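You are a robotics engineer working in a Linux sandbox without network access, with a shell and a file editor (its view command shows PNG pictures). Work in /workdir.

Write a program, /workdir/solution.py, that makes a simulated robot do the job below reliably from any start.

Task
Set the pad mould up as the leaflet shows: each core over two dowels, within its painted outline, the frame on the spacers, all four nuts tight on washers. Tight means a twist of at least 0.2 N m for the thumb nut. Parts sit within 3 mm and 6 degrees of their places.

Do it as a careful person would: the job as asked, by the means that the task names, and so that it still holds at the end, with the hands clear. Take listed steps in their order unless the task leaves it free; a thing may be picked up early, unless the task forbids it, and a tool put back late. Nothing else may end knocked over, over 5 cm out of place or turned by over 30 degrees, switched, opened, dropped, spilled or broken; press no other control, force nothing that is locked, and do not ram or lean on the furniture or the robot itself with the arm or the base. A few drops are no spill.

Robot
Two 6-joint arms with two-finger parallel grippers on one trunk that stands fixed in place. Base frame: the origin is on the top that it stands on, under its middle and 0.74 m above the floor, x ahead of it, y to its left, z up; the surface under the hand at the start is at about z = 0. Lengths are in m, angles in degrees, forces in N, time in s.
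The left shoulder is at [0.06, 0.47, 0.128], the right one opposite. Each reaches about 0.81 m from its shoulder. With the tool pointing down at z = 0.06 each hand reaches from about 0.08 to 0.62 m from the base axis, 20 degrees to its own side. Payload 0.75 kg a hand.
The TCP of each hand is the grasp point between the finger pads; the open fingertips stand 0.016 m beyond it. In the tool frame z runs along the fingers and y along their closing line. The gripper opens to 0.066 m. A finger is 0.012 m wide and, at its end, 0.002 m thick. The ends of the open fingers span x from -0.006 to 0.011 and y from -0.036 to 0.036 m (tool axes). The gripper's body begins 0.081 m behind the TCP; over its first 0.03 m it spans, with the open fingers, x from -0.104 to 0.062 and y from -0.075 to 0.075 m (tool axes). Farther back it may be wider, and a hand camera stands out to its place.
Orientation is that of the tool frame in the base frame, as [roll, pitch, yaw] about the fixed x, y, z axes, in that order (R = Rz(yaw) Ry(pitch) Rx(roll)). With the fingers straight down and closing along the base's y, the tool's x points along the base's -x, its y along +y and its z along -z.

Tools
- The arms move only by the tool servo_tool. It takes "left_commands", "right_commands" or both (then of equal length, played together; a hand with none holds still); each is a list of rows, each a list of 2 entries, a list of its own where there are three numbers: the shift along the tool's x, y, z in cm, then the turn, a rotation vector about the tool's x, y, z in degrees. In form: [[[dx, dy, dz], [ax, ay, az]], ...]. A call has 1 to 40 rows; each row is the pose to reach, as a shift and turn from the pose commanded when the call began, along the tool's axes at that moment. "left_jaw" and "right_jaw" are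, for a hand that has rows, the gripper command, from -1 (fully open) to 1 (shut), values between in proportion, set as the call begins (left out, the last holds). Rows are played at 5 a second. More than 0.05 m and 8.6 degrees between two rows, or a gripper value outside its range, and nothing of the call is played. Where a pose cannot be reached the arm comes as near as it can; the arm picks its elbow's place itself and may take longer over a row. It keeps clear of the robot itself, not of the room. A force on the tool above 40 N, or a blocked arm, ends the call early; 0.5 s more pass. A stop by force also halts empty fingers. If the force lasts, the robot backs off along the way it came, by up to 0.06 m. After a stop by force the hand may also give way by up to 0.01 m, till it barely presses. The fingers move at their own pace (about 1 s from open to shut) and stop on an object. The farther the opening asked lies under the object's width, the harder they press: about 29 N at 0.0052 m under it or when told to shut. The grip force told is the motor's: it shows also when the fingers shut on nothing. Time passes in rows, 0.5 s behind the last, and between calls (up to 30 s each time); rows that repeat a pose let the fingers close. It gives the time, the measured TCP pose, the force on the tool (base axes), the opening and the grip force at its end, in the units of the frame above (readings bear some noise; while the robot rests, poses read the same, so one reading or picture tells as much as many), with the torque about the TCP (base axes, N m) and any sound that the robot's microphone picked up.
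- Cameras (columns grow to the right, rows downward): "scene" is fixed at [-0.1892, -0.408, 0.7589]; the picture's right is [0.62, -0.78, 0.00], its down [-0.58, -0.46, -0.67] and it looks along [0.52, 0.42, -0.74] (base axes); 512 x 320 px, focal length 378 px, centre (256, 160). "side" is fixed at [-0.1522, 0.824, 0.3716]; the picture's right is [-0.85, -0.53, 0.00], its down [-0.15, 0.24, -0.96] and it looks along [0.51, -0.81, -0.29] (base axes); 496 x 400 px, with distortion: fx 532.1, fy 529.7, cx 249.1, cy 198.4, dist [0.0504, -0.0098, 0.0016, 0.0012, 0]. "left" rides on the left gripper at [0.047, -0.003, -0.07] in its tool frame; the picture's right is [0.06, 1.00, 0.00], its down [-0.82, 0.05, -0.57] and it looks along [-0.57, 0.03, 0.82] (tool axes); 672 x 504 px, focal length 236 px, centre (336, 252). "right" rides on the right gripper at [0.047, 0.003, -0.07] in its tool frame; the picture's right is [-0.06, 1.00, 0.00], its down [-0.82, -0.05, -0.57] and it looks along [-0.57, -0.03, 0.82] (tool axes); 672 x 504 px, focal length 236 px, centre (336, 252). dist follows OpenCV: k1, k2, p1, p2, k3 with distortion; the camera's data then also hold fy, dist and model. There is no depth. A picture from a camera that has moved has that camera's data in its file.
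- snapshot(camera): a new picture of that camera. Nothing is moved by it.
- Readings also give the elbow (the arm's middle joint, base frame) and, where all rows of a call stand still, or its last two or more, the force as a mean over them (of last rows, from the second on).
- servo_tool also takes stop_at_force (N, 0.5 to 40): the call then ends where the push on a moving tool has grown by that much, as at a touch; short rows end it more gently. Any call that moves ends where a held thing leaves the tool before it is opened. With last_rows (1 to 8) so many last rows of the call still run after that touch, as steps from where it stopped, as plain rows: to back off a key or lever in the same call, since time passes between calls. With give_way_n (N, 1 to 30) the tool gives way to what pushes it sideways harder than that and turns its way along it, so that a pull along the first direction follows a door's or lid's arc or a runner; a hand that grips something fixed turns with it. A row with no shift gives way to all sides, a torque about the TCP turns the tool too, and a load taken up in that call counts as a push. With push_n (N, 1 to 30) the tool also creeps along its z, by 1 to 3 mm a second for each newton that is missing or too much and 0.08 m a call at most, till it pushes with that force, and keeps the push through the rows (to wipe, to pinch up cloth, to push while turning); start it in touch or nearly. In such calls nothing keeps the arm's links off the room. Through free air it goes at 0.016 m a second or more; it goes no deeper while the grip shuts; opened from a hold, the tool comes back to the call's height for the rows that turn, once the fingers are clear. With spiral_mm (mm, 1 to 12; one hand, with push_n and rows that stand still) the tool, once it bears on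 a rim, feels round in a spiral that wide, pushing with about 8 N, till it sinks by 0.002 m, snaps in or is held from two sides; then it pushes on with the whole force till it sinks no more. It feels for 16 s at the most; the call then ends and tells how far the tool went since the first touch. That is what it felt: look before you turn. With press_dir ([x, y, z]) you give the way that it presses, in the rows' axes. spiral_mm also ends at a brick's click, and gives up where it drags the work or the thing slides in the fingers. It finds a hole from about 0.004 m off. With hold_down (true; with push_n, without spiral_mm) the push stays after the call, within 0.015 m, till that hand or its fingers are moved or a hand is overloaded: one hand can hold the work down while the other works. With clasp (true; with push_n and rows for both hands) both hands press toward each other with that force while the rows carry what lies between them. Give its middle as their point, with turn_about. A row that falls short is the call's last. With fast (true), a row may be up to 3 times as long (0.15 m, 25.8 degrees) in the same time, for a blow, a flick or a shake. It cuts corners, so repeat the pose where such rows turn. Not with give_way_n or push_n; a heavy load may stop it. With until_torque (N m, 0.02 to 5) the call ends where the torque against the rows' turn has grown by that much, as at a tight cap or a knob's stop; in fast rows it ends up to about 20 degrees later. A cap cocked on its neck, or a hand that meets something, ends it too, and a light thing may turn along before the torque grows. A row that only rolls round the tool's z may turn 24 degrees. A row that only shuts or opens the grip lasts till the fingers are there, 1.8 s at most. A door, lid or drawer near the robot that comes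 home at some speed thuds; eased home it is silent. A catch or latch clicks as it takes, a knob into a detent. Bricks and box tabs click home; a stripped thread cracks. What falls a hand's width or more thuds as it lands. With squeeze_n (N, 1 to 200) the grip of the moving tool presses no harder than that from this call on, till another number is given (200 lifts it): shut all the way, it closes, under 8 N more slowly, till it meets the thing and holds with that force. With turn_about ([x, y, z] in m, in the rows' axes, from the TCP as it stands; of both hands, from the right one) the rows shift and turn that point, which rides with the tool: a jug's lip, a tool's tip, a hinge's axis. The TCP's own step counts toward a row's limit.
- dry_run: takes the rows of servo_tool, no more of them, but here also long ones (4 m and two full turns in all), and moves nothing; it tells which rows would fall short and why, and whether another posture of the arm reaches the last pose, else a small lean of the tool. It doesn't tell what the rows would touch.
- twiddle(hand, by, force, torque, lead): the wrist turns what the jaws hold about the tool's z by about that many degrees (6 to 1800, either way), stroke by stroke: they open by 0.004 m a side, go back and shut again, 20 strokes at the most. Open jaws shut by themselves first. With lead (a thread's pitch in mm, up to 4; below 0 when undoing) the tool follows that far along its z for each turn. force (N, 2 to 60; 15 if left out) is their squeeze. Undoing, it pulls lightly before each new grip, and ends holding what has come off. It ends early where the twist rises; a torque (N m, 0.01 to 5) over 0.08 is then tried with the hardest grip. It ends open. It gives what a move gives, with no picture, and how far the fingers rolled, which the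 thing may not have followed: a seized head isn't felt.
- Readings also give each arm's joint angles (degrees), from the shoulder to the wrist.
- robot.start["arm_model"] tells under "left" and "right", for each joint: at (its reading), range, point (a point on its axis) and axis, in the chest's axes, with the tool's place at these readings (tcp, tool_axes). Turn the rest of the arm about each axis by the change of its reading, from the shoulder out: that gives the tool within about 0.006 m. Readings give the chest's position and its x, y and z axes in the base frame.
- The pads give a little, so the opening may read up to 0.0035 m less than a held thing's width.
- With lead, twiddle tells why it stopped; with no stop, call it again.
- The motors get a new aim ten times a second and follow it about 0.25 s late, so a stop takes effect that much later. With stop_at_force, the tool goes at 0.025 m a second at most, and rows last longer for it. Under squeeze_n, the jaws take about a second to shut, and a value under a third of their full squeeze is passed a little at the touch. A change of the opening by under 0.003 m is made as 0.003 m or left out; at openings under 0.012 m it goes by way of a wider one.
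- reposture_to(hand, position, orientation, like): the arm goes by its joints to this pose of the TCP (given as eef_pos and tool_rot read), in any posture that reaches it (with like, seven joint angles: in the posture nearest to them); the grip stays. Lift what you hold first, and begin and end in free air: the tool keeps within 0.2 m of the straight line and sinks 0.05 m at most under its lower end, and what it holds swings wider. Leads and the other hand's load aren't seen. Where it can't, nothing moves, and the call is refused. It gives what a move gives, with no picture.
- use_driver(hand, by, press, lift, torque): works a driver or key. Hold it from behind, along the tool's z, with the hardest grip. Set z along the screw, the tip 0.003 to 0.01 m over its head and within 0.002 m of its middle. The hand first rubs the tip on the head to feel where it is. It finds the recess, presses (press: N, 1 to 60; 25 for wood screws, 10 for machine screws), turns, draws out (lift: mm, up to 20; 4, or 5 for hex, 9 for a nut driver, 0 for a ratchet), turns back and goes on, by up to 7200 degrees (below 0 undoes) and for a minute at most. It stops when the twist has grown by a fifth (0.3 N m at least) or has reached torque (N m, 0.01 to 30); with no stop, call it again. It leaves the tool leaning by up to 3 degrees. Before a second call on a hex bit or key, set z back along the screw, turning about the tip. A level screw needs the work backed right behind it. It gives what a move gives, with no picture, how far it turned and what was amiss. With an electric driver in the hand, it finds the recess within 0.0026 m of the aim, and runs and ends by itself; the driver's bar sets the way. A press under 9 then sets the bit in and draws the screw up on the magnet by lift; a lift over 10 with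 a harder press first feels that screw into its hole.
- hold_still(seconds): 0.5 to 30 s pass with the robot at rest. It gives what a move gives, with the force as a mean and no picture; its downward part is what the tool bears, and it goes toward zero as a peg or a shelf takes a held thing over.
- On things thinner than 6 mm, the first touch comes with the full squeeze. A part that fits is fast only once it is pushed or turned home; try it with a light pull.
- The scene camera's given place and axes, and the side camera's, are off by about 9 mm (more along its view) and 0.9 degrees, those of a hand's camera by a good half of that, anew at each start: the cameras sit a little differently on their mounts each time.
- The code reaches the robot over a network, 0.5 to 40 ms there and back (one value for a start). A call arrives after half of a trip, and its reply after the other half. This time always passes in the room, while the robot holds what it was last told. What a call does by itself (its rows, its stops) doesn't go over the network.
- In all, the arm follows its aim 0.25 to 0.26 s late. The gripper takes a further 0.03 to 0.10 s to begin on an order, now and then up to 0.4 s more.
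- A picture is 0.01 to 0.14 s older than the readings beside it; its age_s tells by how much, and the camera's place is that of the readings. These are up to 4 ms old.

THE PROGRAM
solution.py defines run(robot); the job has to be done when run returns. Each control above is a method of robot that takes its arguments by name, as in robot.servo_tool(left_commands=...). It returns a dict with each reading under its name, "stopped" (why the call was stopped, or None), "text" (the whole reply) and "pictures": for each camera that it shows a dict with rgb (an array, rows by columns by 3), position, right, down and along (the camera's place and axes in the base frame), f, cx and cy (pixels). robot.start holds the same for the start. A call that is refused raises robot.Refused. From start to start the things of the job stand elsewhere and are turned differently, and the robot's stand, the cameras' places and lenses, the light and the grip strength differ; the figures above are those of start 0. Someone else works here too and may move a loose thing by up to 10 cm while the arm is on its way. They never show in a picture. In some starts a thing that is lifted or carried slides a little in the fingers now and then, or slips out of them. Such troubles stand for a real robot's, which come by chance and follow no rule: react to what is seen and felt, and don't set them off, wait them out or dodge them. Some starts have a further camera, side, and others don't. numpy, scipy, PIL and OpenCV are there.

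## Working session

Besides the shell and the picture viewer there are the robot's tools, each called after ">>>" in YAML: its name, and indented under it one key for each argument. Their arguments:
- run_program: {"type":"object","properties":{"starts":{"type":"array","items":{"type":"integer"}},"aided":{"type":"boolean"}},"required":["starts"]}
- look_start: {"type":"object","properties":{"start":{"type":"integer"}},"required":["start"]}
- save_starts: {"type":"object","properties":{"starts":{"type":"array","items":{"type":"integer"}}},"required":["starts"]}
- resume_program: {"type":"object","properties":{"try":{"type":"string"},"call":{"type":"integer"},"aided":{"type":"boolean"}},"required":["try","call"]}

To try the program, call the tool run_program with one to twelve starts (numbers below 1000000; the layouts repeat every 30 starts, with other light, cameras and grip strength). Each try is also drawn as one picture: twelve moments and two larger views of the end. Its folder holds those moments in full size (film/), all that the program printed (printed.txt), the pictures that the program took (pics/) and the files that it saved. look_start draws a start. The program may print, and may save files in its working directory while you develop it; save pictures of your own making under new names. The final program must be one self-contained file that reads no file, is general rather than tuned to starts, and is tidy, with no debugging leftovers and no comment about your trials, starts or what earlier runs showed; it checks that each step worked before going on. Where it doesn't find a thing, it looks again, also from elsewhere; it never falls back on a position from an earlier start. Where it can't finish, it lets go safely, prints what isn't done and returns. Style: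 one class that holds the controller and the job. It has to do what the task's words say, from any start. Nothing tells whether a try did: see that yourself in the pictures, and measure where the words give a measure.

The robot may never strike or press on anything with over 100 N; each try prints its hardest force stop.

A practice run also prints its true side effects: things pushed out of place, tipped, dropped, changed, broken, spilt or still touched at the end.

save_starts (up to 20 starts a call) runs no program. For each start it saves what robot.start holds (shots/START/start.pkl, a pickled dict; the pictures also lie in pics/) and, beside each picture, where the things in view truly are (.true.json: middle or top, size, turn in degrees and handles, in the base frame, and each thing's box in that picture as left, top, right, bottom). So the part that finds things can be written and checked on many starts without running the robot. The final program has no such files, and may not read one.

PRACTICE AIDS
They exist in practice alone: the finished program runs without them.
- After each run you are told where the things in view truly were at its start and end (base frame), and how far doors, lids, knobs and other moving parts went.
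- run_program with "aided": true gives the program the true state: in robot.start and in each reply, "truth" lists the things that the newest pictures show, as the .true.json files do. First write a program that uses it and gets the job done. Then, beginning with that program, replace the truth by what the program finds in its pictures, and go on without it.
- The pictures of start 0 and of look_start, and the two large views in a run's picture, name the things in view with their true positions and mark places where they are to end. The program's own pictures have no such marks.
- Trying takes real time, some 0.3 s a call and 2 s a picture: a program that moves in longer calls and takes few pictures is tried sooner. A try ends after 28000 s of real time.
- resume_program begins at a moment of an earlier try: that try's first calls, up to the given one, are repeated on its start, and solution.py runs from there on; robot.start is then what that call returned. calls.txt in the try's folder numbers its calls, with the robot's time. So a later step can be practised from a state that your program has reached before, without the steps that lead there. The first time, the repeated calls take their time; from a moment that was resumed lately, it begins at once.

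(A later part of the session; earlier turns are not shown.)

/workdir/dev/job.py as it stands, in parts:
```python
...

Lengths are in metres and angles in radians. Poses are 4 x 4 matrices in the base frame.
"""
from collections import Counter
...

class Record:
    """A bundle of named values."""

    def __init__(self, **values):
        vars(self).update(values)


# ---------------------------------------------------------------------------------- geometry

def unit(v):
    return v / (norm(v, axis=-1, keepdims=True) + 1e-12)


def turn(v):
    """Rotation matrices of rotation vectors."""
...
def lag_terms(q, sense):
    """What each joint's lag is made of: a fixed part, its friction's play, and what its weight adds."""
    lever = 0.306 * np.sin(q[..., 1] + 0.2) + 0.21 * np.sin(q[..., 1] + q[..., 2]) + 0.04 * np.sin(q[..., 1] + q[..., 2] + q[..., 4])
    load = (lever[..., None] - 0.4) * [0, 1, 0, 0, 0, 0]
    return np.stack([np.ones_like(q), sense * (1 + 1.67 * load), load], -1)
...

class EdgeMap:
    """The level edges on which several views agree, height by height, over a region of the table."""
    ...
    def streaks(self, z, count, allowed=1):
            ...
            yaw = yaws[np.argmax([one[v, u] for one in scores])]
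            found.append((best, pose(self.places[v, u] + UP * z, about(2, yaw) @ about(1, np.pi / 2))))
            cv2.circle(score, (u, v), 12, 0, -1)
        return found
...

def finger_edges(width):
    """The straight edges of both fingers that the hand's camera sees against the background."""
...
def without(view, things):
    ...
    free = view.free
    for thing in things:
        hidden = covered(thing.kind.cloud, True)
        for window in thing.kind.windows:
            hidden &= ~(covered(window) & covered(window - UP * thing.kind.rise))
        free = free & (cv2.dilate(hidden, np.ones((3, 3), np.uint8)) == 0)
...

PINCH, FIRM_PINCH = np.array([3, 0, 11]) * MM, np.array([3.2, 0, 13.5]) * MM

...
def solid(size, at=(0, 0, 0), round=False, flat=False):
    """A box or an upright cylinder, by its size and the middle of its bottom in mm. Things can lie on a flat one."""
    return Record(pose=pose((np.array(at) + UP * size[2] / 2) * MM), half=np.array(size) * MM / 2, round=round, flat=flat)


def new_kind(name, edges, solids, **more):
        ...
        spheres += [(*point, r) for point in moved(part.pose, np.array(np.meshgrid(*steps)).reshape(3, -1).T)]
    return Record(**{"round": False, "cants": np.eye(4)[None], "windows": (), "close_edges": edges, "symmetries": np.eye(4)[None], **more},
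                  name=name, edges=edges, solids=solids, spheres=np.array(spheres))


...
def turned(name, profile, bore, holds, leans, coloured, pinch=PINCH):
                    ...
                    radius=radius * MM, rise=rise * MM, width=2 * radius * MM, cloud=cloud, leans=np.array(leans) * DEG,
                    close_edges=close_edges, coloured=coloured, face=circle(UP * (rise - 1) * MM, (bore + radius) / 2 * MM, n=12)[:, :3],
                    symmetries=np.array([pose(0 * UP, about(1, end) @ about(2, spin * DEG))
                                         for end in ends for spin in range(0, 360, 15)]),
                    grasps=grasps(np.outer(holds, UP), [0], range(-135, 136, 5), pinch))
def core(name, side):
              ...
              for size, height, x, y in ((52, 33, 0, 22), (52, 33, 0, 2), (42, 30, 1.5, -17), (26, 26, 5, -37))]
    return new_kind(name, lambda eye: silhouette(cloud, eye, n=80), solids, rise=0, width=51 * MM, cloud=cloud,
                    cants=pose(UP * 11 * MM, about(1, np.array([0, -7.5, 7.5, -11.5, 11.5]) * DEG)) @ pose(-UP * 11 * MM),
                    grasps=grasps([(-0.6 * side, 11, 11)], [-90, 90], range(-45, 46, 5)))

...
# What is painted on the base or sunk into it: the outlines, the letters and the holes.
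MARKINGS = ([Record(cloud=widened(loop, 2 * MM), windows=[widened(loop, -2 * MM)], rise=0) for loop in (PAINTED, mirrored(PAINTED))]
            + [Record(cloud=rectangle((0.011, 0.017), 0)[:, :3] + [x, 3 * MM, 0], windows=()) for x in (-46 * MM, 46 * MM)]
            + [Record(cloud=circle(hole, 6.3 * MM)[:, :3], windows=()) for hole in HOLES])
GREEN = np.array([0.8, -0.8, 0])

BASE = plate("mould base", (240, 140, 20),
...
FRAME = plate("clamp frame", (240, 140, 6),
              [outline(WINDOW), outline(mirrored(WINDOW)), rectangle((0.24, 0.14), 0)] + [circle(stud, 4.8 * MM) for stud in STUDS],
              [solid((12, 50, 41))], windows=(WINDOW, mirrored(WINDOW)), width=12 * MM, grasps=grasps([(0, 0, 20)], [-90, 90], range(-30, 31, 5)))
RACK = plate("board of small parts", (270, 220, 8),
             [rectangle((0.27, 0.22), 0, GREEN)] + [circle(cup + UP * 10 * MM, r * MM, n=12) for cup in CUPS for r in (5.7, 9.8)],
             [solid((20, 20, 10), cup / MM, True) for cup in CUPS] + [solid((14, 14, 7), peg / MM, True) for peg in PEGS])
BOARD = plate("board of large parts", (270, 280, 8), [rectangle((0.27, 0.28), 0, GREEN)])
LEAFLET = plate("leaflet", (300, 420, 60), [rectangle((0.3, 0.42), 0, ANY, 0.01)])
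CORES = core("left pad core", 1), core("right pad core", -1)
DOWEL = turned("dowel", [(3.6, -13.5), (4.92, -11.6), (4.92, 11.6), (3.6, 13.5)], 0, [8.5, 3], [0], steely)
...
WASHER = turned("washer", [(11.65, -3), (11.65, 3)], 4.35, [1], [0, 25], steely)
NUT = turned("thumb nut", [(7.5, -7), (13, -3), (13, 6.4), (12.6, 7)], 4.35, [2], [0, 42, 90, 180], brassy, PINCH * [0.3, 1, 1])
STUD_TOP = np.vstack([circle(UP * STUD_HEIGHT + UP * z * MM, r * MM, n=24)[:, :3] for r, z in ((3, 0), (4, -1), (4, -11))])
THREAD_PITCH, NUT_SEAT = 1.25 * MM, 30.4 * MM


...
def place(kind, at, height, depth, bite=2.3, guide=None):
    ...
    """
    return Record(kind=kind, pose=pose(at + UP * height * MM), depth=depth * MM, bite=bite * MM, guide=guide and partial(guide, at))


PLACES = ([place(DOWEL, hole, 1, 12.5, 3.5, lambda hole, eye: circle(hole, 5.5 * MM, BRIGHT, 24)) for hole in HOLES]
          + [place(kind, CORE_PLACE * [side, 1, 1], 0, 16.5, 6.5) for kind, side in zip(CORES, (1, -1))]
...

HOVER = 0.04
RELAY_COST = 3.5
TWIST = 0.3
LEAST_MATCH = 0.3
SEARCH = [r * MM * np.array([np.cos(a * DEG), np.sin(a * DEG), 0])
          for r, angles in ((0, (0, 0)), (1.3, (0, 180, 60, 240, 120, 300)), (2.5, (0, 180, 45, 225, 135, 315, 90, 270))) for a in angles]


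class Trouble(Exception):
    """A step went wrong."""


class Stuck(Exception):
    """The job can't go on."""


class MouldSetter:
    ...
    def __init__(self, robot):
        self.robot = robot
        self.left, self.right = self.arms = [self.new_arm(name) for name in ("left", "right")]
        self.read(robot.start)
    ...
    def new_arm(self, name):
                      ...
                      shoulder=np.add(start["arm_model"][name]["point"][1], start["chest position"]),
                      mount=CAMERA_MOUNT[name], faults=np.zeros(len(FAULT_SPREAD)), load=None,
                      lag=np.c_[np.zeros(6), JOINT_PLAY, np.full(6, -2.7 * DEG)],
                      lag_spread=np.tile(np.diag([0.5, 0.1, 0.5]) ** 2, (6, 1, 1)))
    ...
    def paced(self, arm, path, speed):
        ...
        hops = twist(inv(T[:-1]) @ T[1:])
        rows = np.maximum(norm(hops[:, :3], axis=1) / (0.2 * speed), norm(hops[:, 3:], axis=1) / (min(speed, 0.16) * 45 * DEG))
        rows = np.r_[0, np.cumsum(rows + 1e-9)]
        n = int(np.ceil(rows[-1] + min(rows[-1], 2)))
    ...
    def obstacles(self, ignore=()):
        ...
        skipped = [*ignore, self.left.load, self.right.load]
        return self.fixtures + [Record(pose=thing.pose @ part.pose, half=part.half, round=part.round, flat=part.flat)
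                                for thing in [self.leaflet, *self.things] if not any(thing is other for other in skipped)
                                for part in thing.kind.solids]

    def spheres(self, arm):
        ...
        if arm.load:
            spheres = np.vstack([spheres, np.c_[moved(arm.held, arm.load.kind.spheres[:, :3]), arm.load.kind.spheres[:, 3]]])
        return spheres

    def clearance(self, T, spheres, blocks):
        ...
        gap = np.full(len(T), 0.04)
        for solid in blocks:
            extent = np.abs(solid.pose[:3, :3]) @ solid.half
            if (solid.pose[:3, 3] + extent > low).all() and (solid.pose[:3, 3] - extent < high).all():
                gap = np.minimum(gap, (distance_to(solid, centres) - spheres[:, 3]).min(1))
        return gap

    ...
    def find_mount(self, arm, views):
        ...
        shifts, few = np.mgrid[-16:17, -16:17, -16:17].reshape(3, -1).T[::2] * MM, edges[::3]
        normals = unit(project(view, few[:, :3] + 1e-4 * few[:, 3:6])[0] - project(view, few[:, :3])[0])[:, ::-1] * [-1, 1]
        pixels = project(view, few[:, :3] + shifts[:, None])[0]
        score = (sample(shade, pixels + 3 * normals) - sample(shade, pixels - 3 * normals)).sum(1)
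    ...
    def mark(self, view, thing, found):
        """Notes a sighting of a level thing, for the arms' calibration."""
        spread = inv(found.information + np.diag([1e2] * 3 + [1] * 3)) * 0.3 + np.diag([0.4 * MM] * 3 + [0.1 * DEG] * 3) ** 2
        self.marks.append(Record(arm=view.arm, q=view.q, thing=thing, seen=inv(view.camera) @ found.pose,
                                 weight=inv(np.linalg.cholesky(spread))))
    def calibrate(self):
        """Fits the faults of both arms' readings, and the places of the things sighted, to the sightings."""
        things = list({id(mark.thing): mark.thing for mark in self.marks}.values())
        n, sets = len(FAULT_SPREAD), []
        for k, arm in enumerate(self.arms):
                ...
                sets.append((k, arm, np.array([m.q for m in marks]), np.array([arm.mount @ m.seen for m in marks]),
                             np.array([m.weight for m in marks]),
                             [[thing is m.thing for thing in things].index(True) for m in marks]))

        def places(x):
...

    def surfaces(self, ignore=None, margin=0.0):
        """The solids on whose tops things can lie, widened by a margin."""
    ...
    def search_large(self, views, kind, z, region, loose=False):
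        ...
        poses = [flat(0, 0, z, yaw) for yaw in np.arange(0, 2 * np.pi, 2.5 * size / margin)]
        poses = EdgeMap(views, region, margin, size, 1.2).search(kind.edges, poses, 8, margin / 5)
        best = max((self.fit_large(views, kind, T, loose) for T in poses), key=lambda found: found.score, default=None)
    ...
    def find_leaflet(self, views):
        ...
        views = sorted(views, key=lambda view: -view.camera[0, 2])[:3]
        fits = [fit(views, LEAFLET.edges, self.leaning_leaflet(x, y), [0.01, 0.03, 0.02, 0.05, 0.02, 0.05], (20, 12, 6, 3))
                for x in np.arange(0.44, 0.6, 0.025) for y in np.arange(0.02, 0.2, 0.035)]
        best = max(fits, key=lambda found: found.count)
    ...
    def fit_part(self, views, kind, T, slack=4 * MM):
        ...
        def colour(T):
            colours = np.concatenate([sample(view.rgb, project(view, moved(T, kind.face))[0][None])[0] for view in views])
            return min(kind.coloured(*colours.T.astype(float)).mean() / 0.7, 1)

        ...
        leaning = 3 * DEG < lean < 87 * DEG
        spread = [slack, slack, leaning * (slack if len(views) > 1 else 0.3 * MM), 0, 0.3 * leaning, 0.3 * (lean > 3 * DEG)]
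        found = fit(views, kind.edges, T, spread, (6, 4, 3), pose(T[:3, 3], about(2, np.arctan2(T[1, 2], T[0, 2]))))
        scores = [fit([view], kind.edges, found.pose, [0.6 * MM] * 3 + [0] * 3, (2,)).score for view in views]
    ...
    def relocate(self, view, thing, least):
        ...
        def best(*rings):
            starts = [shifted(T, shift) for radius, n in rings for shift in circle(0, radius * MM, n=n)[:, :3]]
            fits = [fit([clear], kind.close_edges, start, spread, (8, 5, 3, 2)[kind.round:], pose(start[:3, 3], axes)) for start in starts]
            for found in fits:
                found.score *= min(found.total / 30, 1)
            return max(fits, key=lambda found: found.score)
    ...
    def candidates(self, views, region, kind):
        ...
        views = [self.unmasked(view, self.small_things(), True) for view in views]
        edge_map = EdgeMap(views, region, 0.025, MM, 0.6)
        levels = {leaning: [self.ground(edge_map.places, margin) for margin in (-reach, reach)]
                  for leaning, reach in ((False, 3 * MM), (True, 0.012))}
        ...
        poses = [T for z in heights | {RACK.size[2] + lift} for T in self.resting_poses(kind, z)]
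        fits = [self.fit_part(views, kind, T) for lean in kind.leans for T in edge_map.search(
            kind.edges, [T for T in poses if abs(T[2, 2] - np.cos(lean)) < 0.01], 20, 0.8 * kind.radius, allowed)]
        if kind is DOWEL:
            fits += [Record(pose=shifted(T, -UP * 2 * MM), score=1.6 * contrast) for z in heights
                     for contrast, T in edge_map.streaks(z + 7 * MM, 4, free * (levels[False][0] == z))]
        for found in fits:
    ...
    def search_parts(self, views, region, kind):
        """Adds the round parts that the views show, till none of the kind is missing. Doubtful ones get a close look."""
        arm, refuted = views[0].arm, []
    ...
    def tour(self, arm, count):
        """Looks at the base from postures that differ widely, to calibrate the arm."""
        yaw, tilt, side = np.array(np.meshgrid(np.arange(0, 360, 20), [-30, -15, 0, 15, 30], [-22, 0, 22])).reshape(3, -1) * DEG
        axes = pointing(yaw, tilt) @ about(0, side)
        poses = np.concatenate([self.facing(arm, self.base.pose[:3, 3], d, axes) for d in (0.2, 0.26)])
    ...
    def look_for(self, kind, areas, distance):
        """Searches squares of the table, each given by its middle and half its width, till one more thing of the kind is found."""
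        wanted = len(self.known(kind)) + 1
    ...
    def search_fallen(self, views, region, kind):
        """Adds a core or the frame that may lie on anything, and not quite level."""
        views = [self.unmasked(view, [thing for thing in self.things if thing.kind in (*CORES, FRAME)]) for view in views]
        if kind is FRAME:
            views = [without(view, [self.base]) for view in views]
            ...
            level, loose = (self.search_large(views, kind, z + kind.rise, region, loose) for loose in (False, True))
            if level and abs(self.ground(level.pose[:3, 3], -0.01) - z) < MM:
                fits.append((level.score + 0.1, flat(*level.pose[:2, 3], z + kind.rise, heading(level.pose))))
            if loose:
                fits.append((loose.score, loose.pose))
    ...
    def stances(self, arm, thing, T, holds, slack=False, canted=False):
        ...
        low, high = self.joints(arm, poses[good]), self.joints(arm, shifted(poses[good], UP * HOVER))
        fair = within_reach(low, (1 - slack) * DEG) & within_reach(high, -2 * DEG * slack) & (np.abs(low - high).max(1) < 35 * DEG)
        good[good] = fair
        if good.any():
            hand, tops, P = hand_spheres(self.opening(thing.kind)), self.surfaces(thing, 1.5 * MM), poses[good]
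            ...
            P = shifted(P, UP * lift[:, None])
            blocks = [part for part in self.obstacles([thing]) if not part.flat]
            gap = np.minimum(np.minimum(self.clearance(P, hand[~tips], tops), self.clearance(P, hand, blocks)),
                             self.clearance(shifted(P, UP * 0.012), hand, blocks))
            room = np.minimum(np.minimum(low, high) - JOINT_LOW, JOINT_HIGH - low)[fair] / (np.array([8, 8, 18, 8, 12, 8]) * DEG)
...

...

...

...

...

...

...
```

```bash
cd /workdir && cp -r src dev/src_033 && cp dev/job.py dev/job_033.py && cd dev && cat > e1.py <<'E'
from ed import *
edit('a_geo.py',
('''    lever = 0.306 * np.sin(q[..., 1] + 0.2) + 0.21 * np.sin(q[..., 1] + q[..., 2]) + 0.04 * np.sin(q[..., 1] + q[..., 2] + q[..., 4])
''','''    lever = (0.306 * np.sin(q[..., 1] + 0.2) + 0.21 * np.sin(q[..., 1] + q[..., 2])
             + 0.04 * np.sin(q[..., 1] + q[..., 2] + q[..., 4]))
'''),
('''Lengths are in metres and angles in radians. Poses are 4 x 4 matrices in the base frame.
''','''The hands' cameras find the things and calibrate the arms. Each part is measured in the hand, put in
by sight and feel, and looked at in its place. The nuts are twisted till they hold against the grip.

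Lengths are in metres and angles in radians. Poses are 4 x 4 matrices in the base frame.
'''),
('''class Record:
    """A bundle of named values."""

    def __init__(self, **values):
        vars(self).update(values)
''','''class Record:
    """A bundle of named values."""

    def __init__(self, **values):
        vars(self).update(values)


class Trouble(Exception):
    """A step went wrong."""


class Stuck(Exception):
    """The job can't go on."""
'''))

between('b_vis.py','class EdgeMap:','def finger_edges','''def new_chart(views, region, margin, size, blur):
    """A grid over a region of the table, on which the views are laid over one another."""
    rim = int(margin / size) + 2
    x, y = (np.arange(low - rim * size, high + rim * size, size) for low, high in (region[:2], region[2:]))
    grid = np.dstack([*np.meshgrid(x, y), np.zeros((len(y), len(x)))])
    return Record(views=views, size=size, blur=blur, rim=rim, grid=grid, places=grid[rim:-rim, rim:-rim], levels={})


def from_above(chart, view, z):
    """What the view shows at each point of the grid at height z, and whether it shows that point well."""
    pixels, depth = project(view, chart.grid + UP * z)
    steep = norm(chart.grid[..., :2] - view.camera[:2, 3], axis=2) < 1.6 * (view.camera[2, 3] - z)
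    image = sample(cv2.GaussianBlur(view.rgb, (0, 0), 0.5 * chart.size / MM), pixels).astype(np.float32)
    return image, in_sight(view, pixels, depth) & steep


def streaks(chart, z, count, allowed=1):
    """Poses of lying pins at height z, best first, each with how much its bright streak stands out."""
    total, weight = 0, 0.3
    for view in chart.views:
        image, seen = from_above(chart, view, z)
        shade, seen = np.log(image.mean(2) + 20), seen.astype(np.float32)
        around = cv2.GaussianBlur(shade * seen, (0, 0), 12) / (cv2.GaussianBlur(seen, (0, 0), 12) + 1e-6)
        total, weight = total + (shade - around) * seen, weight + seen
    yaws, cells, scores = np.arange(0, 180, 10) * DEG, (chart.places - chart.grid[0, 0])[..., :2] / chart.size, []
    for yaw in yaws:
        axes = about(2, yaw)[:2, :2]
        kernel = np.exp(-(((np.mgrid[-7:8, -7:8].T @ axes) / [5, 1.5]) ** 4).sum(2))
        shade = cv2.filter2D(total / weight, -1, kernel / kernel.sum())
        steps = [sample(shade, cells + axes @ [a, 0]) - sample(shade, cells + axes @ beside)
                 for a in (-6, 6) for beside in ([a, 5], [a, -5], [3 * a, 0])]
        scores.append(0.8 * np.min(steps, 0) + 0.2 * np.minimum(steps, 2 * np.min(steps, 0)).mean(0))
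    score, found = (np.max(scores, 0) * allowed).astype(np.float32), []
    for _ in range(count):
        _, best, _, (u, v) = cv2.minMaxLoc(score)
        yaw = yaws[np.argmax([one[v, u] for one in scores])]
        found.append((best, pose(chart.places[v, u] + UP * z, about(2, yaw) @ about(1, np.pi / 2))))
        cv2.circle(score, (u, v), 12, 0, -1)
    return found


def level_edges(chart, z):
    """The edges at height z on which the views agree: strength times cosine and sine of twice their direction."""
    if z not in chart.levels:
        total, count = 0, 0.7
        for view in chart.views:
            image, seen = from_above(chart, view, z)
            slope = cv2.Sobel(image, -1, 0, 1) - 1j * cv2.Sobel(image, -1, 1, 0)
            field = (slope ** 2).mean(2) + 1e-6
            total = total + field / np.abs(field) * np.clip(np.abs(field) ** 0.5 / 32 - 0.25, 0, 1) * seen
            count = count + seen
        field = total / count
        chart.levels[z] = [cv2.GaussianBlur(part.astype(np.float32), (0, 0), chart.blur)
                           for part in (field.real, field.imag)]
    return chart.levels[z]


def match_map(chart, edges, T):
    """How well a shape at pose T matches, on the whole and on its worst side, when shifted to each place."""
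    points, tangents = moved(T, edges[:, :3]), edges[:, 3:6] @ T[:3, :3].T
    ways = (tangents[:, 0] + 1j * tangents[:, 1]) * np.exp(-1j * np.arctan2(-T[0, 1], T[1, 1]))
    sides = np.round(np.angle(ways) / (np.pi / 2)).astype(int) % 4
    rows, columns = chart.places.shape[:2]
    totals = np.zeros((4, rows, columns), np.float32)
    for point, way, side in zip(points, (tangents[:, 0] + 1j * tangents[:, 1]) ** 2, sides):
        u, v = np.round(point[:2] / chart.size).astype(int) + chart.rim
        for field, weight in zip(level_edges(chart, round(point[2] / (3 * MM)) * 3 * MM), (way.real, way.imag)):
            totals[side] += field[v:v + rows, u:u + columns] * float(weight)
    worst = np.min([total / max((sides == k).sum(), 1) for k, total in enumerate(totals)], 0)
    return totals.sum(0) / len(edges) + worst


def likely_poses(chart, shape, poses, count, apart, allowed=lambda T: 1):
    """The likeliest places for a shape that lies as one of the poses does, best first."""
    found = []
    for T in poses:
        edges = shape(moved(inv(T), UP * 10))
        score = match_map(chart, edges[::max(1, len(edges) // 60)], T) * allowed(T)
        for _ in range(count // 2):
            _, best, _, (u, v) = cv2.minMaxLoc(score)
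            found.append((best, shifted(T, chart.places[v, u])))
            score = cv2.circle(score, (u, v), int(apart / chart.size), 0, -1)
    corners, chosen = edges[::max(1, len(edges) // 8), :3], []
    for best, T in sorted(found, key=lambda item: -item[0]):
        if len(chosen) < count and best > 0 and all(
                norm(moved(T, corners) - moved(other, corners), axis=1).max() > apart for other in chosen):
            chosen.append(T)
    return chosen


''')

edit('c_things.py',
('''    return Record(pose=pose((np.array(at) + UP * size[2] / 2) * MM), half=np.array(size) * MM / 2, round=round, flat=flat)
''','''    middle = np.array(at) + UP * size[2] / 2
    return Record(pose=pose(middle * MM), half=np.array(size) * MM / 2, round=round, flat=flat)
'''),
('''    return Record(**{"round": False, "cants": np.eye(4)[None], "windows": (), "close_edges": edges, "symmetries": np.eye(4)[None], **more},
                  name=name, edges=edges, solids=solids, spheres=np.array(spheres))
''','''    usual = dict(round=False, cants=np.eye(4)[None], windows=(), close_edges=edges, symmetries=np.eye(4)[None])
    return Record(**{**usual, **more}, name=name, edges=edges, solids=solids, spheres=np.array(spheres))
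'''),
('''                    close_edges=close_edges, coloured=coloured, face=circle(UP * (rise - 1) * MM, (bore + radius) / 2 * MM, n=12)[:, :3],
''','''                    close_edges=close_edges, coloured=coloured,
                    face=circle(UP * (rise - 1) * MM, (bore + radius) / 2 * MM, n=12)[:, :3],
'''),
('''    return new_kind(name, lambda eye: silhouette(cloud, eye, n=80), solids, rise=0, width=51 * MM, cloud=cloud,
                    cants=pose(UP * 11 * MM, about(1, np.array([0, -7.5, 7.5, -11.5, 11.5]) * DEG)) @ pose(-UP * 11 * MM),
                    grasps=grasps(''','''    cants = pose(UP * 11 * MM, about(1, np.array([0, -7.5, 7.5, -11.5, 11.5]) * DEG)) @ pose(-UP * 11 * MM)
    return new_kind(name, lambda eye: silhouette(cloud, eye, n=80), solids, rise=0, width=51 * MM, cloud=cloud,
                    cants=cants, grasps=grasps('''),
('''MARKINGS = ([Record(cloud=widened(loop, 2 * MM), windows=[widened(loop, -2 * MM)], rise=0) for loop in (PAINTED, mirrored(PAINTED))]
            + [Record(cloud=rectangle((0.011, 0.017), 0)[:, :3] + [x, 3 * MM, 0], windows=()) for x in (-46 * MM, 46 * MM)]
''','''MARKINGS = ([Record(cloud=widened(loop, 2 * MM), windows=[widened(loop, -2 * MM)], rise=0)
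             for loop in (PAINTED, mirrored(PAINTED))]
            + [Record(cloud=rectangle((0.011, 0.017), 0)[:, :3] + [x, 3 * MM, 0], windows=())
               for x in (-46 * MM, 46 * MM)]
'''),
('''              [outline(WINDOW), outline(mirrored(WINDOW)), rectangle((0.24, 0.14), 0)] + [circle(stud, 4.8 * MM) for stud in STUDS],
              [solid((12, 50, 41))], windows=(WINDOW, mirrored(WINDOW)), width=12 * MM, grasps=grasps([(0, 0, 20)], [-90, 90], range(-30, 31, 5)))
''','''              [outline(WINDOW), outline(mirrored(WINDOW)), rectangle((0.24, 0.14), 0)]
              + [circle(stud, 4.8 * MM) for stud in STUDS],
              [solid((12, 50, 41))], windows=(WINDOW, mirrored(WINDOW)), width=12 * MM,
              grasps=grasps([(0, 0, 20)], [-90, 90], range(-30, 31, 5)))
'''),
('''             [rectangle((0.27, 0.22), 0, GREEN)] + [circle(cup + UP * 10 * MM, r * MM, n=12) for cup in CUPS for r in (5.7, 9.8)],
             [solid((20, 20, 10), cup / MM, True) for cup in CUPS] + [solid((14, 14, 7), peg / MM, True) for peg in PEGS])
''','''             [rectangle((0.27, 0.22), 0, GREEN)]
             + [circle(cup + UP * 10 * MM, r * MM, n=12) for cup in CUPS for r in (5.7, 9.8)],
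             [solid((20, 20, 10), cup / MM, True) for cup in CUPS]
             + [solid((14, 14, 7), peg / MM, True) for peg in PEGS])
'''),
('''[2], [0, 42, 90, 180], brassy, PINCH * [0.3, 1, 1])
STUD_TOP = np.vstack([circle(UP * STUD_HEIGHT + UP * z * MM, r * MM, n=24)[:, :3] for r, z in''','''[2], [0, 42, 90, 180], brassy,
             PINCH * [0.3, 1, 1])
STUD_TOP = np.vstack([circle(UP * STUD_HEIGHT + UP * z * MM, r * MM, n=24)[:, :3]
                      for r, z in'''),
('''bite=bite * MM, guide=guide and partial(guide, at))''','''bite=bite * MM,
                  guide=guide and partial(guide, at))'''),
('''PINCH, FIRM_PINCH = ''','''# Where the fingers hold a thing, in the tool's axes: for carrying it, and for the last twist of a nut.
PINCH, FIRM_PINCH = '''),
('''PLACES = ([place(DOWEL''','''# In the leaflet's order; the studs are taken crosswise.
PLACES = ([place(DOWEL'''))

edit('d_job.py',
('''HOVER = 0.04
RELAY_COST = 3.5
TWIST = 0.3
LEAST_MATCH = 0.3
SEARCH = [r * MM * np.array([np.cos(a * DEG), np.sin(a * DEG), 0])
          for r, angles in ((0, (0, 0)), (1.3, (0, 180, 60, 240, 120, 300)), (2.5, (0, 180, 45, 225, 135, 315, 90, 270))) for a in angles]


class Trouble(Exception):
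    """A step went wrong."""


class Stuck(Exception):
    """The job can't go on."""
''','''HOVER = 0.04  # height over a hold from which the hand comes down
RELAY_COST = 3.5  # of setting a thing down on the way, against that of an awkward pose
TWIST = 0.3  # N m at which a nut's last twist stops
LEAST_MATCH = 0.3  # of a shape's edges, for a thing to count as seen
# The offsets at which a part is offered to its place, one after the other.
SEARCH = [r * MM * np.array([np.cos(a * DEG), np.sin(a * DEG), 0])
          for r, angles in ((0, (0, 0)), (1.3, (0, 180, 60, 240, 120, 300)),
                            (2.5, (0, 180, 45, 225, 135, 315, 90, 270))) for a in angles]
'''),
('''        self.robot = robot
''','''        self.robot, self.reply, self.stop = robot, None, None
'''),
('''faults=np.zeros(len(FAULT_SPREAD)), load=None,
''','''faults=np.zeros(len(FAULT_SPREAD)), load=None, held=None, match=0,
'''),
('''        rows = np.maximum(norm(hops[:, :3], axis=1) / (0.2 * speed), norm(''','''        rows = np.maximum(norm(hops[:, :3], axis=1) / (0.2 * speed),
                          norm('''),
('''        return self.fixtures + [Record(pose=thing.pose @ part.pose, half=part.half, round=part.round, flat=part.flat)
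                                for thing in [self.leaflet, *self.things] if not any(thing is other for other in skipped)
                                for part in thing.kind.solids]
''','''        return self.fixtures + [Record(pose=thing.pose @ part.pose, half=part.half, round=part.round, flat=part.flat)
                                for thing in [self.leaflet, *self.things] if thing not in skipped
                                for part in thing.kind.solids]
'''),
('''            spheres = np.vstack([spheres, np.c_[moved(arm.held, arm.load.kind.spheres[:, :3]), arm.load.kind.spheres[:, 3]]])
''','''            load = arm.load.kind.spheres
            spheres = np.vstack([spheres, np.c_[moved(arm.held, load[:, :3]), load[:, 3]]])
'''),
('''        for solid in blocks:
            extent = np.abs(solid.pose[:3, :3]) @ solid.half
            if (solid.pose[:3, 3] + extent > low).all() and (solid.pose[:3, 3] - extent < high).all():
                gap = np.minimum(gap, (distance_to(solid, centres) - spheres[:, 3]).min(1))
''','''        for block in blocks:
            extent = np.abs(block.pose[:3, :3]) @ block.half
            if (block.pose[:3, 3] + extent > low).all() and (block.pose[:3, 3] - extent < high).all():
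                gap = np.minimum(gap, (distance_to(block, centres) - spheres[:, 3]).min(1))
'''),
('''        normals = unit(project(view, few[:, :3] + 1e-4 * few[:, 3:6])[0] - project(view, few[:, :3])[0])[:, ::-1] * [-1, 1]
''','''        along = unit(project(view, few[:, :3] + 1e-4 * few[:, 3:6])[0] - project(view, few[:, :3])[0])
        normals = along[:, ::-1] * [-1, 1]
'''),
('''        spread = inv(found.information + np.diag([1e2] * 3 + [1] * 3)) * 0.3 + np.diag([0.4 * MM] * 3 + [0.1 * DEG] * 3) ** 2
''','''        spread = (inv(found.information + np.diag([1e2] * 3 + [1] * 3)) * 0.3
                  + np.diag([0.4 * MM] * 3 + [0.1 * DEG] * 3) ** 2)
'''),
('''        things = list({id(mark.thing): mark.thing for mark in self.marks}.values())
''','''        things = list(dict.fromkeys(mark.thing for mark in self.marks))
'''),
('''                             np.array([m.weight for m in marks]),
                             [[thing is m.thing for thing in things].index(True) for m in marks]))
''','''                             np.array([m.weight for m in marks]), [things.index(m.thing) for m in marks]))
'''))

edit('e_find.py',
('''    def surfaces(self, ignore''','''
    # ------------------------------------------------------------------------------ finding

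    def surfaces(self, ignore'''),
('''EdgeMap(views, region, margin, size, 1.2).search(kind.edges, poses, 8, margin / 5)''','''likely_poses(new_chart(views, region, margin, size, 1.2), kind.edges, poses, 8, margin / 5)'''),
('''        fits = [fit(views, LEAFLET.edges, self.leaning_leaflet(x, y), [0.01, 0.03, 0.02, 0.05, 0.02, 0.05], (20, 12, 6, 3))
''','''        spread = [0.01, 0.03, 0.02, 0.05, 0.02, 0.05]
        fits = [fit(views, LEAFLET.edges, self.leaning_leaflet(x, y), spread, (20, 12, 6, 3))
'''),
('''            colours = np.concatenate([sample(view.rgb, project(view, moved(T, kind.face))[0][None])[0] for view in views])
''','''            face = moved(T, kind.face)
            colours = np.concatenate([sample(view.rgb, project(view, face)[0][None])[0] for view in views])
'''),
('''        spread = [slack, slack, leaning * (slack if len(views) > 1 else 0.3 * MM), 0, 0.3 * leaning, 0.3 * (lean > 3 * DEG)]
''','''        height = slack if len(views) > 1 else 0.3 * MM
        spread = [slack, slack, leaning * height, 0, 0.3 * leaning, 0.3 * (lean > 3 * DEG)]
'''),
('''            fits = [fit([clear], kind.close_edges, start, spread, (8, 5, 3, 2)[kind.round:], pose(start[:3, 3], axes)) for start in starts]
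''','''            fits = [fit([clear], kind.close_edges, start, spread, (8, 5, 3, 2)[kind.round:], pose(start[:3, 3], axes))
                    for start in starts]
'''),
('''edge_map = EdgeMap(views''','''chart = new_chart(views'''),
('''edge_map.places''','''chart.places'''),
('''edge_map.search(
            kind.edges, [T''','''likely_poses(
            chart, kind.edges, [T'''),
('''edge_map.streaks(z''','''streaks(chart, z'''),
('''        """Adds the round parts that the views show, till none of the kind is missing. Doubtful ones get a close look."""''',
 '''        """Adds the round parts that the views show, till none is missing. Doubtful ones get a close look."""'''),
('''        yaw, tilt, side = np.array(np.meshgrid(np.arange(0, 360, 20), [-30, -15, 0, 15, 30], [-22, 0, 22])).reshape(3, -1) * DEG
''','''        angles = np.meshgrid(np.arange(0, 360, 20), [-30, -15, 0, 15, 30], [-22, 0, 22])
        yaw, tilt, side = np.array(angles).reshape(3, -1) * DEG
'''),
('''        """Searches squares of the table, each given by its middle and half its width, till one more thing of the kind is found."""''',
 '''        """Searches squares of the table (middle, half width) till one more thing of the kind is found."""'''),
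('''        views = [self.unmasked(view, [thing for thing in self.things if thing.kind in (*CORES, FRAME)]) for view in views]
''','''        others = [thing for thing in self.things if thing.kind in (*CORES, FRAME)]
        views = [self.unmasked(view, others) for view in views]
'''),
('''            if level and abs(self.ground(level.pose[:3, 3], -0.01) - z) < MM:
                fits.append((level.score + 0.1, flat(*level.pose[:2, 3], z + kind.rise, heading(level.pose))))
''','''            if level:
                low, high = (self.ground(level.pose[:3, 3], margin) for margin in (-0.01, 0.01))
                off = abs(level.pose[2, 3] - z - kind.rise)
                if low - MM < z < high + MM and off < 4 * MM:
                    T = flat(*level.pose[:2, 3], z + kind.rise, heading(level.pose))
                    fits.append((level.score + 0.1 - 0.01 * off / MM, T))
'''))

edit('f_plan.py',
('''        fair = within_reach(low, (1 - slack) * DEG) & within_reach(high, -2 * DEG * slack) & (np.abs(low - high).max(1) < 35 * DEG)
''','''        fair = within_reach(low, (1 - slack) * DEG) & within_reach(high, -2 * DEG * slack)
        fair &= np.abs(low - high).max(1) < 35 * DEG
'''),
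('''            room = np.minimum(np.minimum(low, high) - JOINT_LOW, JOINT_HIGH - low)[fair] / (np.array([8, 8, 18, 8, 12, 8]) * DEG)
            strain = np.maximum(1 - room.min(1), 0)
''','''            room = np.minimum(np.minimum(low, high) - JOINT_LOW, JOINT_HIGH - low)[fair]
            strain = np.maximum(1 - (room / (np.array([8, 8, 18, 8, 12, 8]) * DEG)).min(1), 0)
'''),
('''        good = (points[:, 2] == self.ground(points, -size - 6 * MM, thing)) & (norm(points - arm.shoulder, axis=1) < 0.63)
''','''        good = points[:, 2] == self.ground(points, -size - 6 * MM, thing)
        good &= norm(points - arm.shoulder, axis=1) < 0.63
'''),
('''        room = np.min([distance_to(part, points + UP * 5 * MM) for part in self.obstacles([thing]) if not part.flat], 0) - size
        worth = np.where(good & (room > 0.012), np.minimum(room, 0.035) - 0.05 * np.abs(points[:, 1]) - 0.2 * points[:, 2], -np.inf)
''','''        blocks = [part for part in self.obstacles([thing]) if not part.flat]
        room = np.min([distance_to(part, points + UP * 5 * MM) for part in blocks], 0) - size
        worth = np.minimum(room, 0.035) - 0.05 * np.abs(points[:, 1]) - 0.2 * points[:, 2]
        worth[~(good & (room > 0.012))] = -np.inf
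'''),
('''about(2, yaw) @ about(1, np.pi / 2)) for spot in spots[::4] for yaw in yaws]''','''about(2, yaw) @ about(1, np.pi / 2))
                    for spot in spots[::4] for yaw in yaws]'''),
('''                        cost = there.min() + (self.stances(other, thing, T, kind.grasps[useful])[0].min(0) + onward[useful]).min()
''','''                        taking = self.stances(other, thing, T, kind.grasps[useful])[0].min(0)
                        cost = there.min() + (taking + onward[useful]).min()
'''),
('''                cost, poses = self.stances(arm, thing, thing.pose, thing.kind.grasps, self.misses_at(thing.pose) > 0, canted=True)
''','''                slack = self.misses_at(thing.pose) > 0
                cost, poses = self.stances(arm, thing, thing.pose, thing.kind.grasps, slack, canted=True)
'''),
('''            raise [self.lose(thing, "can't be brought to its place by either hand") for thing in things][0]
''','''            for thing in things:
                trouble = self.lose(thing, "can't be brought to its place by either hand")
            raise trouble
'''),
('''np.isfinite(cost[:24]))) for n in range(2, 19)''','''np.isfinite(cost[:24])))
                        for n in range(2, 19)'''))

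edit('g_handle.py',
('''        return self.settle(arm, shifted(goal, UP * heights[-1]), point=point)''','''        self.settle(arm, shifted(goal, UP * heights[-1]), point=point)'''),
('''            miss = self.lower(arm, aim, [goal.depth + 3 * MM], tip, 0.02)
            self.note('  over', offset / MM, miss / MM)
''','''            self.lower(arm, aim, [goal.depth + 3 * MM], tip, 0.02)
            self.note('  over', offset / MM)
'''),
('''            miss = self.settle(arm, start,''','''            self.settle(arm, start,'''),
('''self.note('  stroke', miss / MM, ''','''self.note('  stroke', '''),
('''        widths, torques = [arm.width], []
''','''        widths = [arm.width]
'''),
('''            torques.append(self.reply[arm.name + '_ft_torque'][2])
''',''),
('''np.array(widths) / MM, torques, ''','''np.array(widths) / MM, self.reply[arm.name + '_ft_torque'][2], '''),
('''        self.follow(arm, self.paced(arm, limited(self.straight(arm, shifted(self.tool(arm), UP * height))), 0.06), rest=1)
''','''        path = limited(self.straight(arm, shifted(self.tool(arm), UP * height)))
        self.follow(arm, self.paced(arm, path, 0.06), rest=1)
'''),
('''            return twist(inv(tool @ pose(PINCH)) @ found.pose @ inv(arm.held) @ pose(PINCH)) / [MM, MM, MM, DEG, DEG, DEG]
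''','''            change = inv(tool @ pose(PINCH)) @ found.pose @ inv(arm.held) @ pose(PINCH)
            return twist(change) / [MM, MM, MM, DEG, DEG, DEG]
'''),
('''            other = max((fitted(x, z, pitch, 2) for x in (-4, 0, 4) for z in (-2, 2, 6) for pitch in (-24, -12, 0, 12, 24)),
                        key=lambda other: other.score)
''','''            others = [fitted(x, z, pitch, 2) for x in (-4, 0, 4) for z in (-2, 2, 6) for pitch in range(-24, 25, 12)]
            other = max(others, key=lambda other: other.score)
'''),
('''        found = fit([without(view, load + parts)], lambda eye: top, self.base.pose, [2 * MM, 2 * MM, 1.5 * MM, 0.005, 0.005, 0.01], (7, 4, 2))
''','''        spread = [2 * MM, 2 * MM, 1.5 * MM, 0.005, 0.005, 0.01]
        found = fit([without(view, load + parts)], lambda eye: top, self.base.pose, spread, (7, 4, 2))
'''),
('''        if kind is not NUT and not any(self.sink(arm, shifted(aim, astray), spare + 0.5 * MM, press) < spare + short * MM
                                       for press, short in ((0, 4), (5, 5))):
''','''        if kind is not NUT and not any(
                self.sink(arm, shifted(aim, astray), spare + 0.5 * MM, press) < spare + short * MM
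                for press, short in ((0, 4), (5, 5))):
'''),
('''            found = max((fit([clear], kind.close_edges, shifted(seat, UP * height), spread, (4, 3, 2)) for height in heights),
                        key=lambda found: found.score)
''','''            fits = [fit([clear], kind.close_edges, shifted(seat, UP * height), spread, (4, 3, 2)) for height in heights]
            found = max(fits, key=lambda found: found.score)
'''),
('''        poses = pose(centre - UP * drop * share[:, None], about(2, -np.interp(share, [0, 1], angles))) @ pose(-centre) @ start
        return limited(self.joints(arm, poses))
''','''        turns = pose(centre - UP * drop * share[:, None], about(2, -np.interp(share, [0, 1], angles)))
        return limited(self.joints(arm, turns @ pose(-centre) @ start))
'''),
('''            start = pose(centre - UP * 2.5 * MM, axes) @ pose(-FIRM_PINCH) if down else pose(centre + hold + UP * height, axes)
''','''            start = (pose(centre - UP * 2.5 * MM, axes) @ pose(-FIRM_PINCH) if down
                     else pose(centre + hold + UP * height, axes))
'''),
('''            found = views and self.search_large(views, kind, middle[2] + z, np.repeat(middle[:2], 2) + np.array([-1, 1, -1, 1]) * 0.13)
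''','''            found = views and self.search_large(views, kind, middle[2] + z, region)
'''),
('''        middle = self.base.pose[:3, 3]
        for arm in sorted''','''        middle = self.base.pose[:3, 3]
        region = np.repeat(middle[:2], 2) + np.array([-1, 1, -1, 1]) * 0.13
        for arm in sorted'''),
('''        except (Trouble, Stuck) as error:
            undone = Counter(goal.kind.name for goal in PLACES if goal not in (self.tight if goal.kind is NUT else self.filled))
            print(f"Giving up: {error}. Not done: " + ", ".join(f"{count} x {name}" for name, count in undone.items()) + ".")
''','''        except (Trouble, Stuck, self.robot.Refused) as error:
            undone = Counter(one.kind.name for one in PLACES
                             if one not in (self.tight if one.kind is NUT else self.filled))
            listed = ", ".join(f"{count} x {name}" for name, count in undone.items())
            print(f"Giving up: {error}. Not done: {listed}.")
'''))
E
python3 e1.py && sh mk.sh && cat > final.py <<'E'
"""builds /workdir/solution.py from dev/job.py"""
import re,ast
L=[l for l in open('/workdir/dev/job.py').read().split('\n') if not re.match(r'\s*self\.(note\(|shown\(|state\(|tag = )',l)]
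s='\n'.join(L).rstrip('\n')+'\n'
tree=ast.parse(s)
open('/workdir/dev/final_solution.py','w').write(s)
print(len(L),'lines; long:',[i+1 for i,l in enumerate(L) if len(l)>120])
names=[n.id for n in ast.walk(tree) if isinstance(n,ast.Name) and isinstance(n.ctx,ast.Load)]+[n.attr for n in ast.walk(tree) if isinstance(n,ast.Attribute)]
for n in ast.walk(tree):
    if isinstance(n,(ast.FunctionDef,ast.ClassDef)) and n.name not in names: print('unused def',n.name)
    if isinstance(n,(ast.Import,ast.ImportFrom)):
        for a in n.names:
            if (a.asname or a.name) not in names: print('unused import',a.name)
    if isinstance(n,ast.FunctionDef):
        loads={m.id for m in ast.walk(n) if isinstance(m,ast.Name) and isinstance(m.ctx,ast.Load)}
        for m in ast.walk(n):
            if isinstance(m,ast.Name) and isinstance(m.ctx,ast.Store) and m.id not in loads and m.id!='_': print('unused var',n.name,m.id)
        for a in n.args.args:
            if a.arg not in loads: print('unused arg',n.name,a.arg)
for n in tree.body:
    if isinstance(n,ast.Assign):
        for m in ast.walk(n.targets[0]):
            if isinstance(m,ast.Name) and m.id not in names: print('unused const',m.id)
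import symtable,builtins
top=symtable.symtable(s,'x','exec'); G={x.get_name() for x in top.get_symbols()}|set(dir(builtins))
def walk(t):
    for x in t.get_symbols():
        if x.is_global() and x.get_name() not in G: print('undefined',t.get_name(),x.get_name())
    for c in t.get_children(): walk(c)
walk(top)
E
python3 final.py && python3 q26.py 2>&1 | head -3
```

```text
1809 lines; long: [1109]
unused def on_plane
unused def run
unused def __init__
unused def __init__
unused arg tool self
unused arg joints self
unused arg learn_lag self
unused arg paced self
unused arg spheres self
unused arg clearance self
unused arg facing self
unused arg find_mount self
unused arg fit_large self
unused arg leaning_leaflet self
unused arg resting_poses self
unused arg fit_part self
unused arg opening self
unused arg gripping self
unused arg centred self
[21, 23, 25, 27, 29, 31, 33, 35, 37, 39, 41, 43]
board (array([347.22, 378.74,   8.  ]), np.float64(-179.06686187195774))
0 False (np.float64(0.52), array([221.26, 292.91,   6.58]), np.float64(-71.8731598638661), np.float64(0.17101438582535913), np.float64(0.0))
```

```bash
cd /workdir/dev && sed -n 1109p final_solution.py; cat > e1.py <<'E'
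from ed import *
between('b_vis.py','def on_plane','def sample','')
E
python3 e1.py; grep -h "Trying again" ../runs/03[012]_*/printed.txt | sort | uniq -c | sort -rn | cut -c1-120
```

```text
            chart, kind.edges, [T for T in poses if abs(T[2, 2] - np.cos(lean)) < 0.01], 20, 0.8 * kind.radius, allowed)]
     15 Trying again: the left pad core sticks on its way down.
     15 Trying again: the dowel can't be brought to its place by either hand.
      5 Trying again: the washer can't be put in as it is held.
      5 Trying again: the left arm stopped: out of reach.
      4 Trying again: the spacer isn't where it was.
      3 Trying again: the washer isn't between the fingers.
      2 Trying again: the washer sticks on its way down.
      2 Trying again: the thumb nut isn't where it was.
      2 Trying again: the thumb nut doesn't go into its place.
      2 Trying again: the spacer can't be brought to its place by either hand.
      2 Trying again: the right pad core sticks on its way down.
      2 Trying again: the right arm stopped: stopped in row 7 (right hand): the held thing left the tool; the commanded 
      2 Trying again: the left arm stopped: stopped in row 7 (left hand): the held thing left the tool; the commanded po
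      2 Trying again: the dowel sticks on its way down.
      2 Trying again: the dowel isn't what the fingers hold.
      2 Trying again: the dowel isn't in its place.
      1 Trying again: the washer isn't where it was.
      1 Trying again: the spacer sticks on its way down.
      1 Trying again: the right arm stopped: stopped in row 5 (right hand): the held thing left the tool; the commanded 
      1 Trying again: the nut isn't down and tight.
      1 Trying again: the mould isn't seen where it was.
      1 Trying again: the left arm stopped: stopped in row 6 (left hand): the held thing left the tool; the commanded po
      1 Trying again: the left arm stopped: stopped in row 5 (left hand): the held thing left the tool; the commanded po
      1 Trying again: the dowel isn't where it was.
```

```bash
cd /workdir/dev && cat > e1.py <<'E'
from ed import *
edit('e_find.py',
('''        fits = [self.fit_part(views, kind, T) for lean in kind.leans for T in likely_poses(
            chart, kind.edges, [T for T in poses if abs(T[2, 2] - np.cos(lean)) < 0.01], 20, 0.8 * kind.radius, allowed)]
''','''        groups = [[T for T in poses if abs(T[2, 2] - np.cos(lean)) < 0.01] for lean in kind.leans]
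        fits = [self.fit_part(views, kind, T) for group in groups
                for T in likely_poses(chart, kind.edges, group, 20, 0.8 * kind.radius, allowed)]
'''))
E
python3 e1.py && sh mk.sh && python3 final.py | grep -v "arg .* self" && cat > q28.py <<'E'
import ld, importlib, sys
from ld import *
import job_033 as old
J,L,V=rebuild('033_start8')
big=[v for v in V if v.tag=='large' and v.n<70 and v.arm.name=='left']
aside=[without(v,[J.base]) for v in big]
J.add_large(aside,BOARD,BOARD.rise,(0.15,0.55,0.15,0.6))
J.add_large(aside,FRAME,BOARD.rise+FRAME.rise,(0.1,0.6,0.1,0.65))
J.add_large(aside,CORES[1],BOARD.rise,(0.1,0.6,0.1,0.65))
def t(a,b,x,y,kind):
    for th in J.known(kind): J.things.remove(th)
    J.search_fallen([v for v in V if a<=v.n<=b],(x-.12,x+.12,y-.12,y+.12),kind)
    print(kind.name,[(th.pose[:3,3]/MM,heading(th.pose)/DEG) for th in J.known(kind)])
t(445,463,.2621,.3434,CORES[0])
t(595,613,.2217,.4473,CORES[1])
t(518,537,.188,.021,CORES[0])
# same candidates before and after the refactoring
parts=[v for v in V if v.tag=='parts' and v.n<125][4:]
K=old.MouldSetter(Fake()); K.base=K.add(old.BASE,J.base.pose); K.leaflet.pose=J.leaflet.pose
J.things=[J.base]
for X,mod in ((J,sys.modules['job']),(K,old)):
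    r=X.add_large(parts,mod.RACK,mod.RACK.rise,(0.15,0.55,-0.45,0))
    print(r.pose[:3,3],[[round(float(c.score),3) for c in X.candidates(parts,(0.02,.56,-.48,.02),k)[:5]] for k in (mod.NUT,mod.DOWEL)])
E
python3 q28.py
```

```text
1805 lines; long: []
unused def run
unused def __init__
unused def __init__
left pad core [(array([221.28, 292.92,   8.  ]), np.float64(-71.9160646062952))]
right pad core [(array([230.02, 433.  ,   8.  ]), np.float64(-115.03027484129706))]
left pad core [(array([192.94,  26.87,   0.  ]), np.float64(-45.453254424692346))]
[ 0.35 -0.18  0.01] [[0.701, 0.653, 0.632, 0.4, 0.371], [0.463, 0.443, 0.429, 0.368, 0.305]]
[ 0.35 -0.18  0.01] [[0.701, 0.653, 0.632, 0.4, 0.371], [0.463, 0.443, 0.429, 0.368, 0.305]]
```

```bash
cd /workdir && cp dev/final_solution.py solution.py && grep -n "open(\|pickle\|truth\|import " solution.py
```

```text
8:from collections import Counter
9:from contextlib import suppress
10:from functools import partial
11:from itertools import groupby
13:import cv2
14:import numpy as np
15:from scipy.optimize import least_squares
16:from scipy.spatial.transform import Rotation
```

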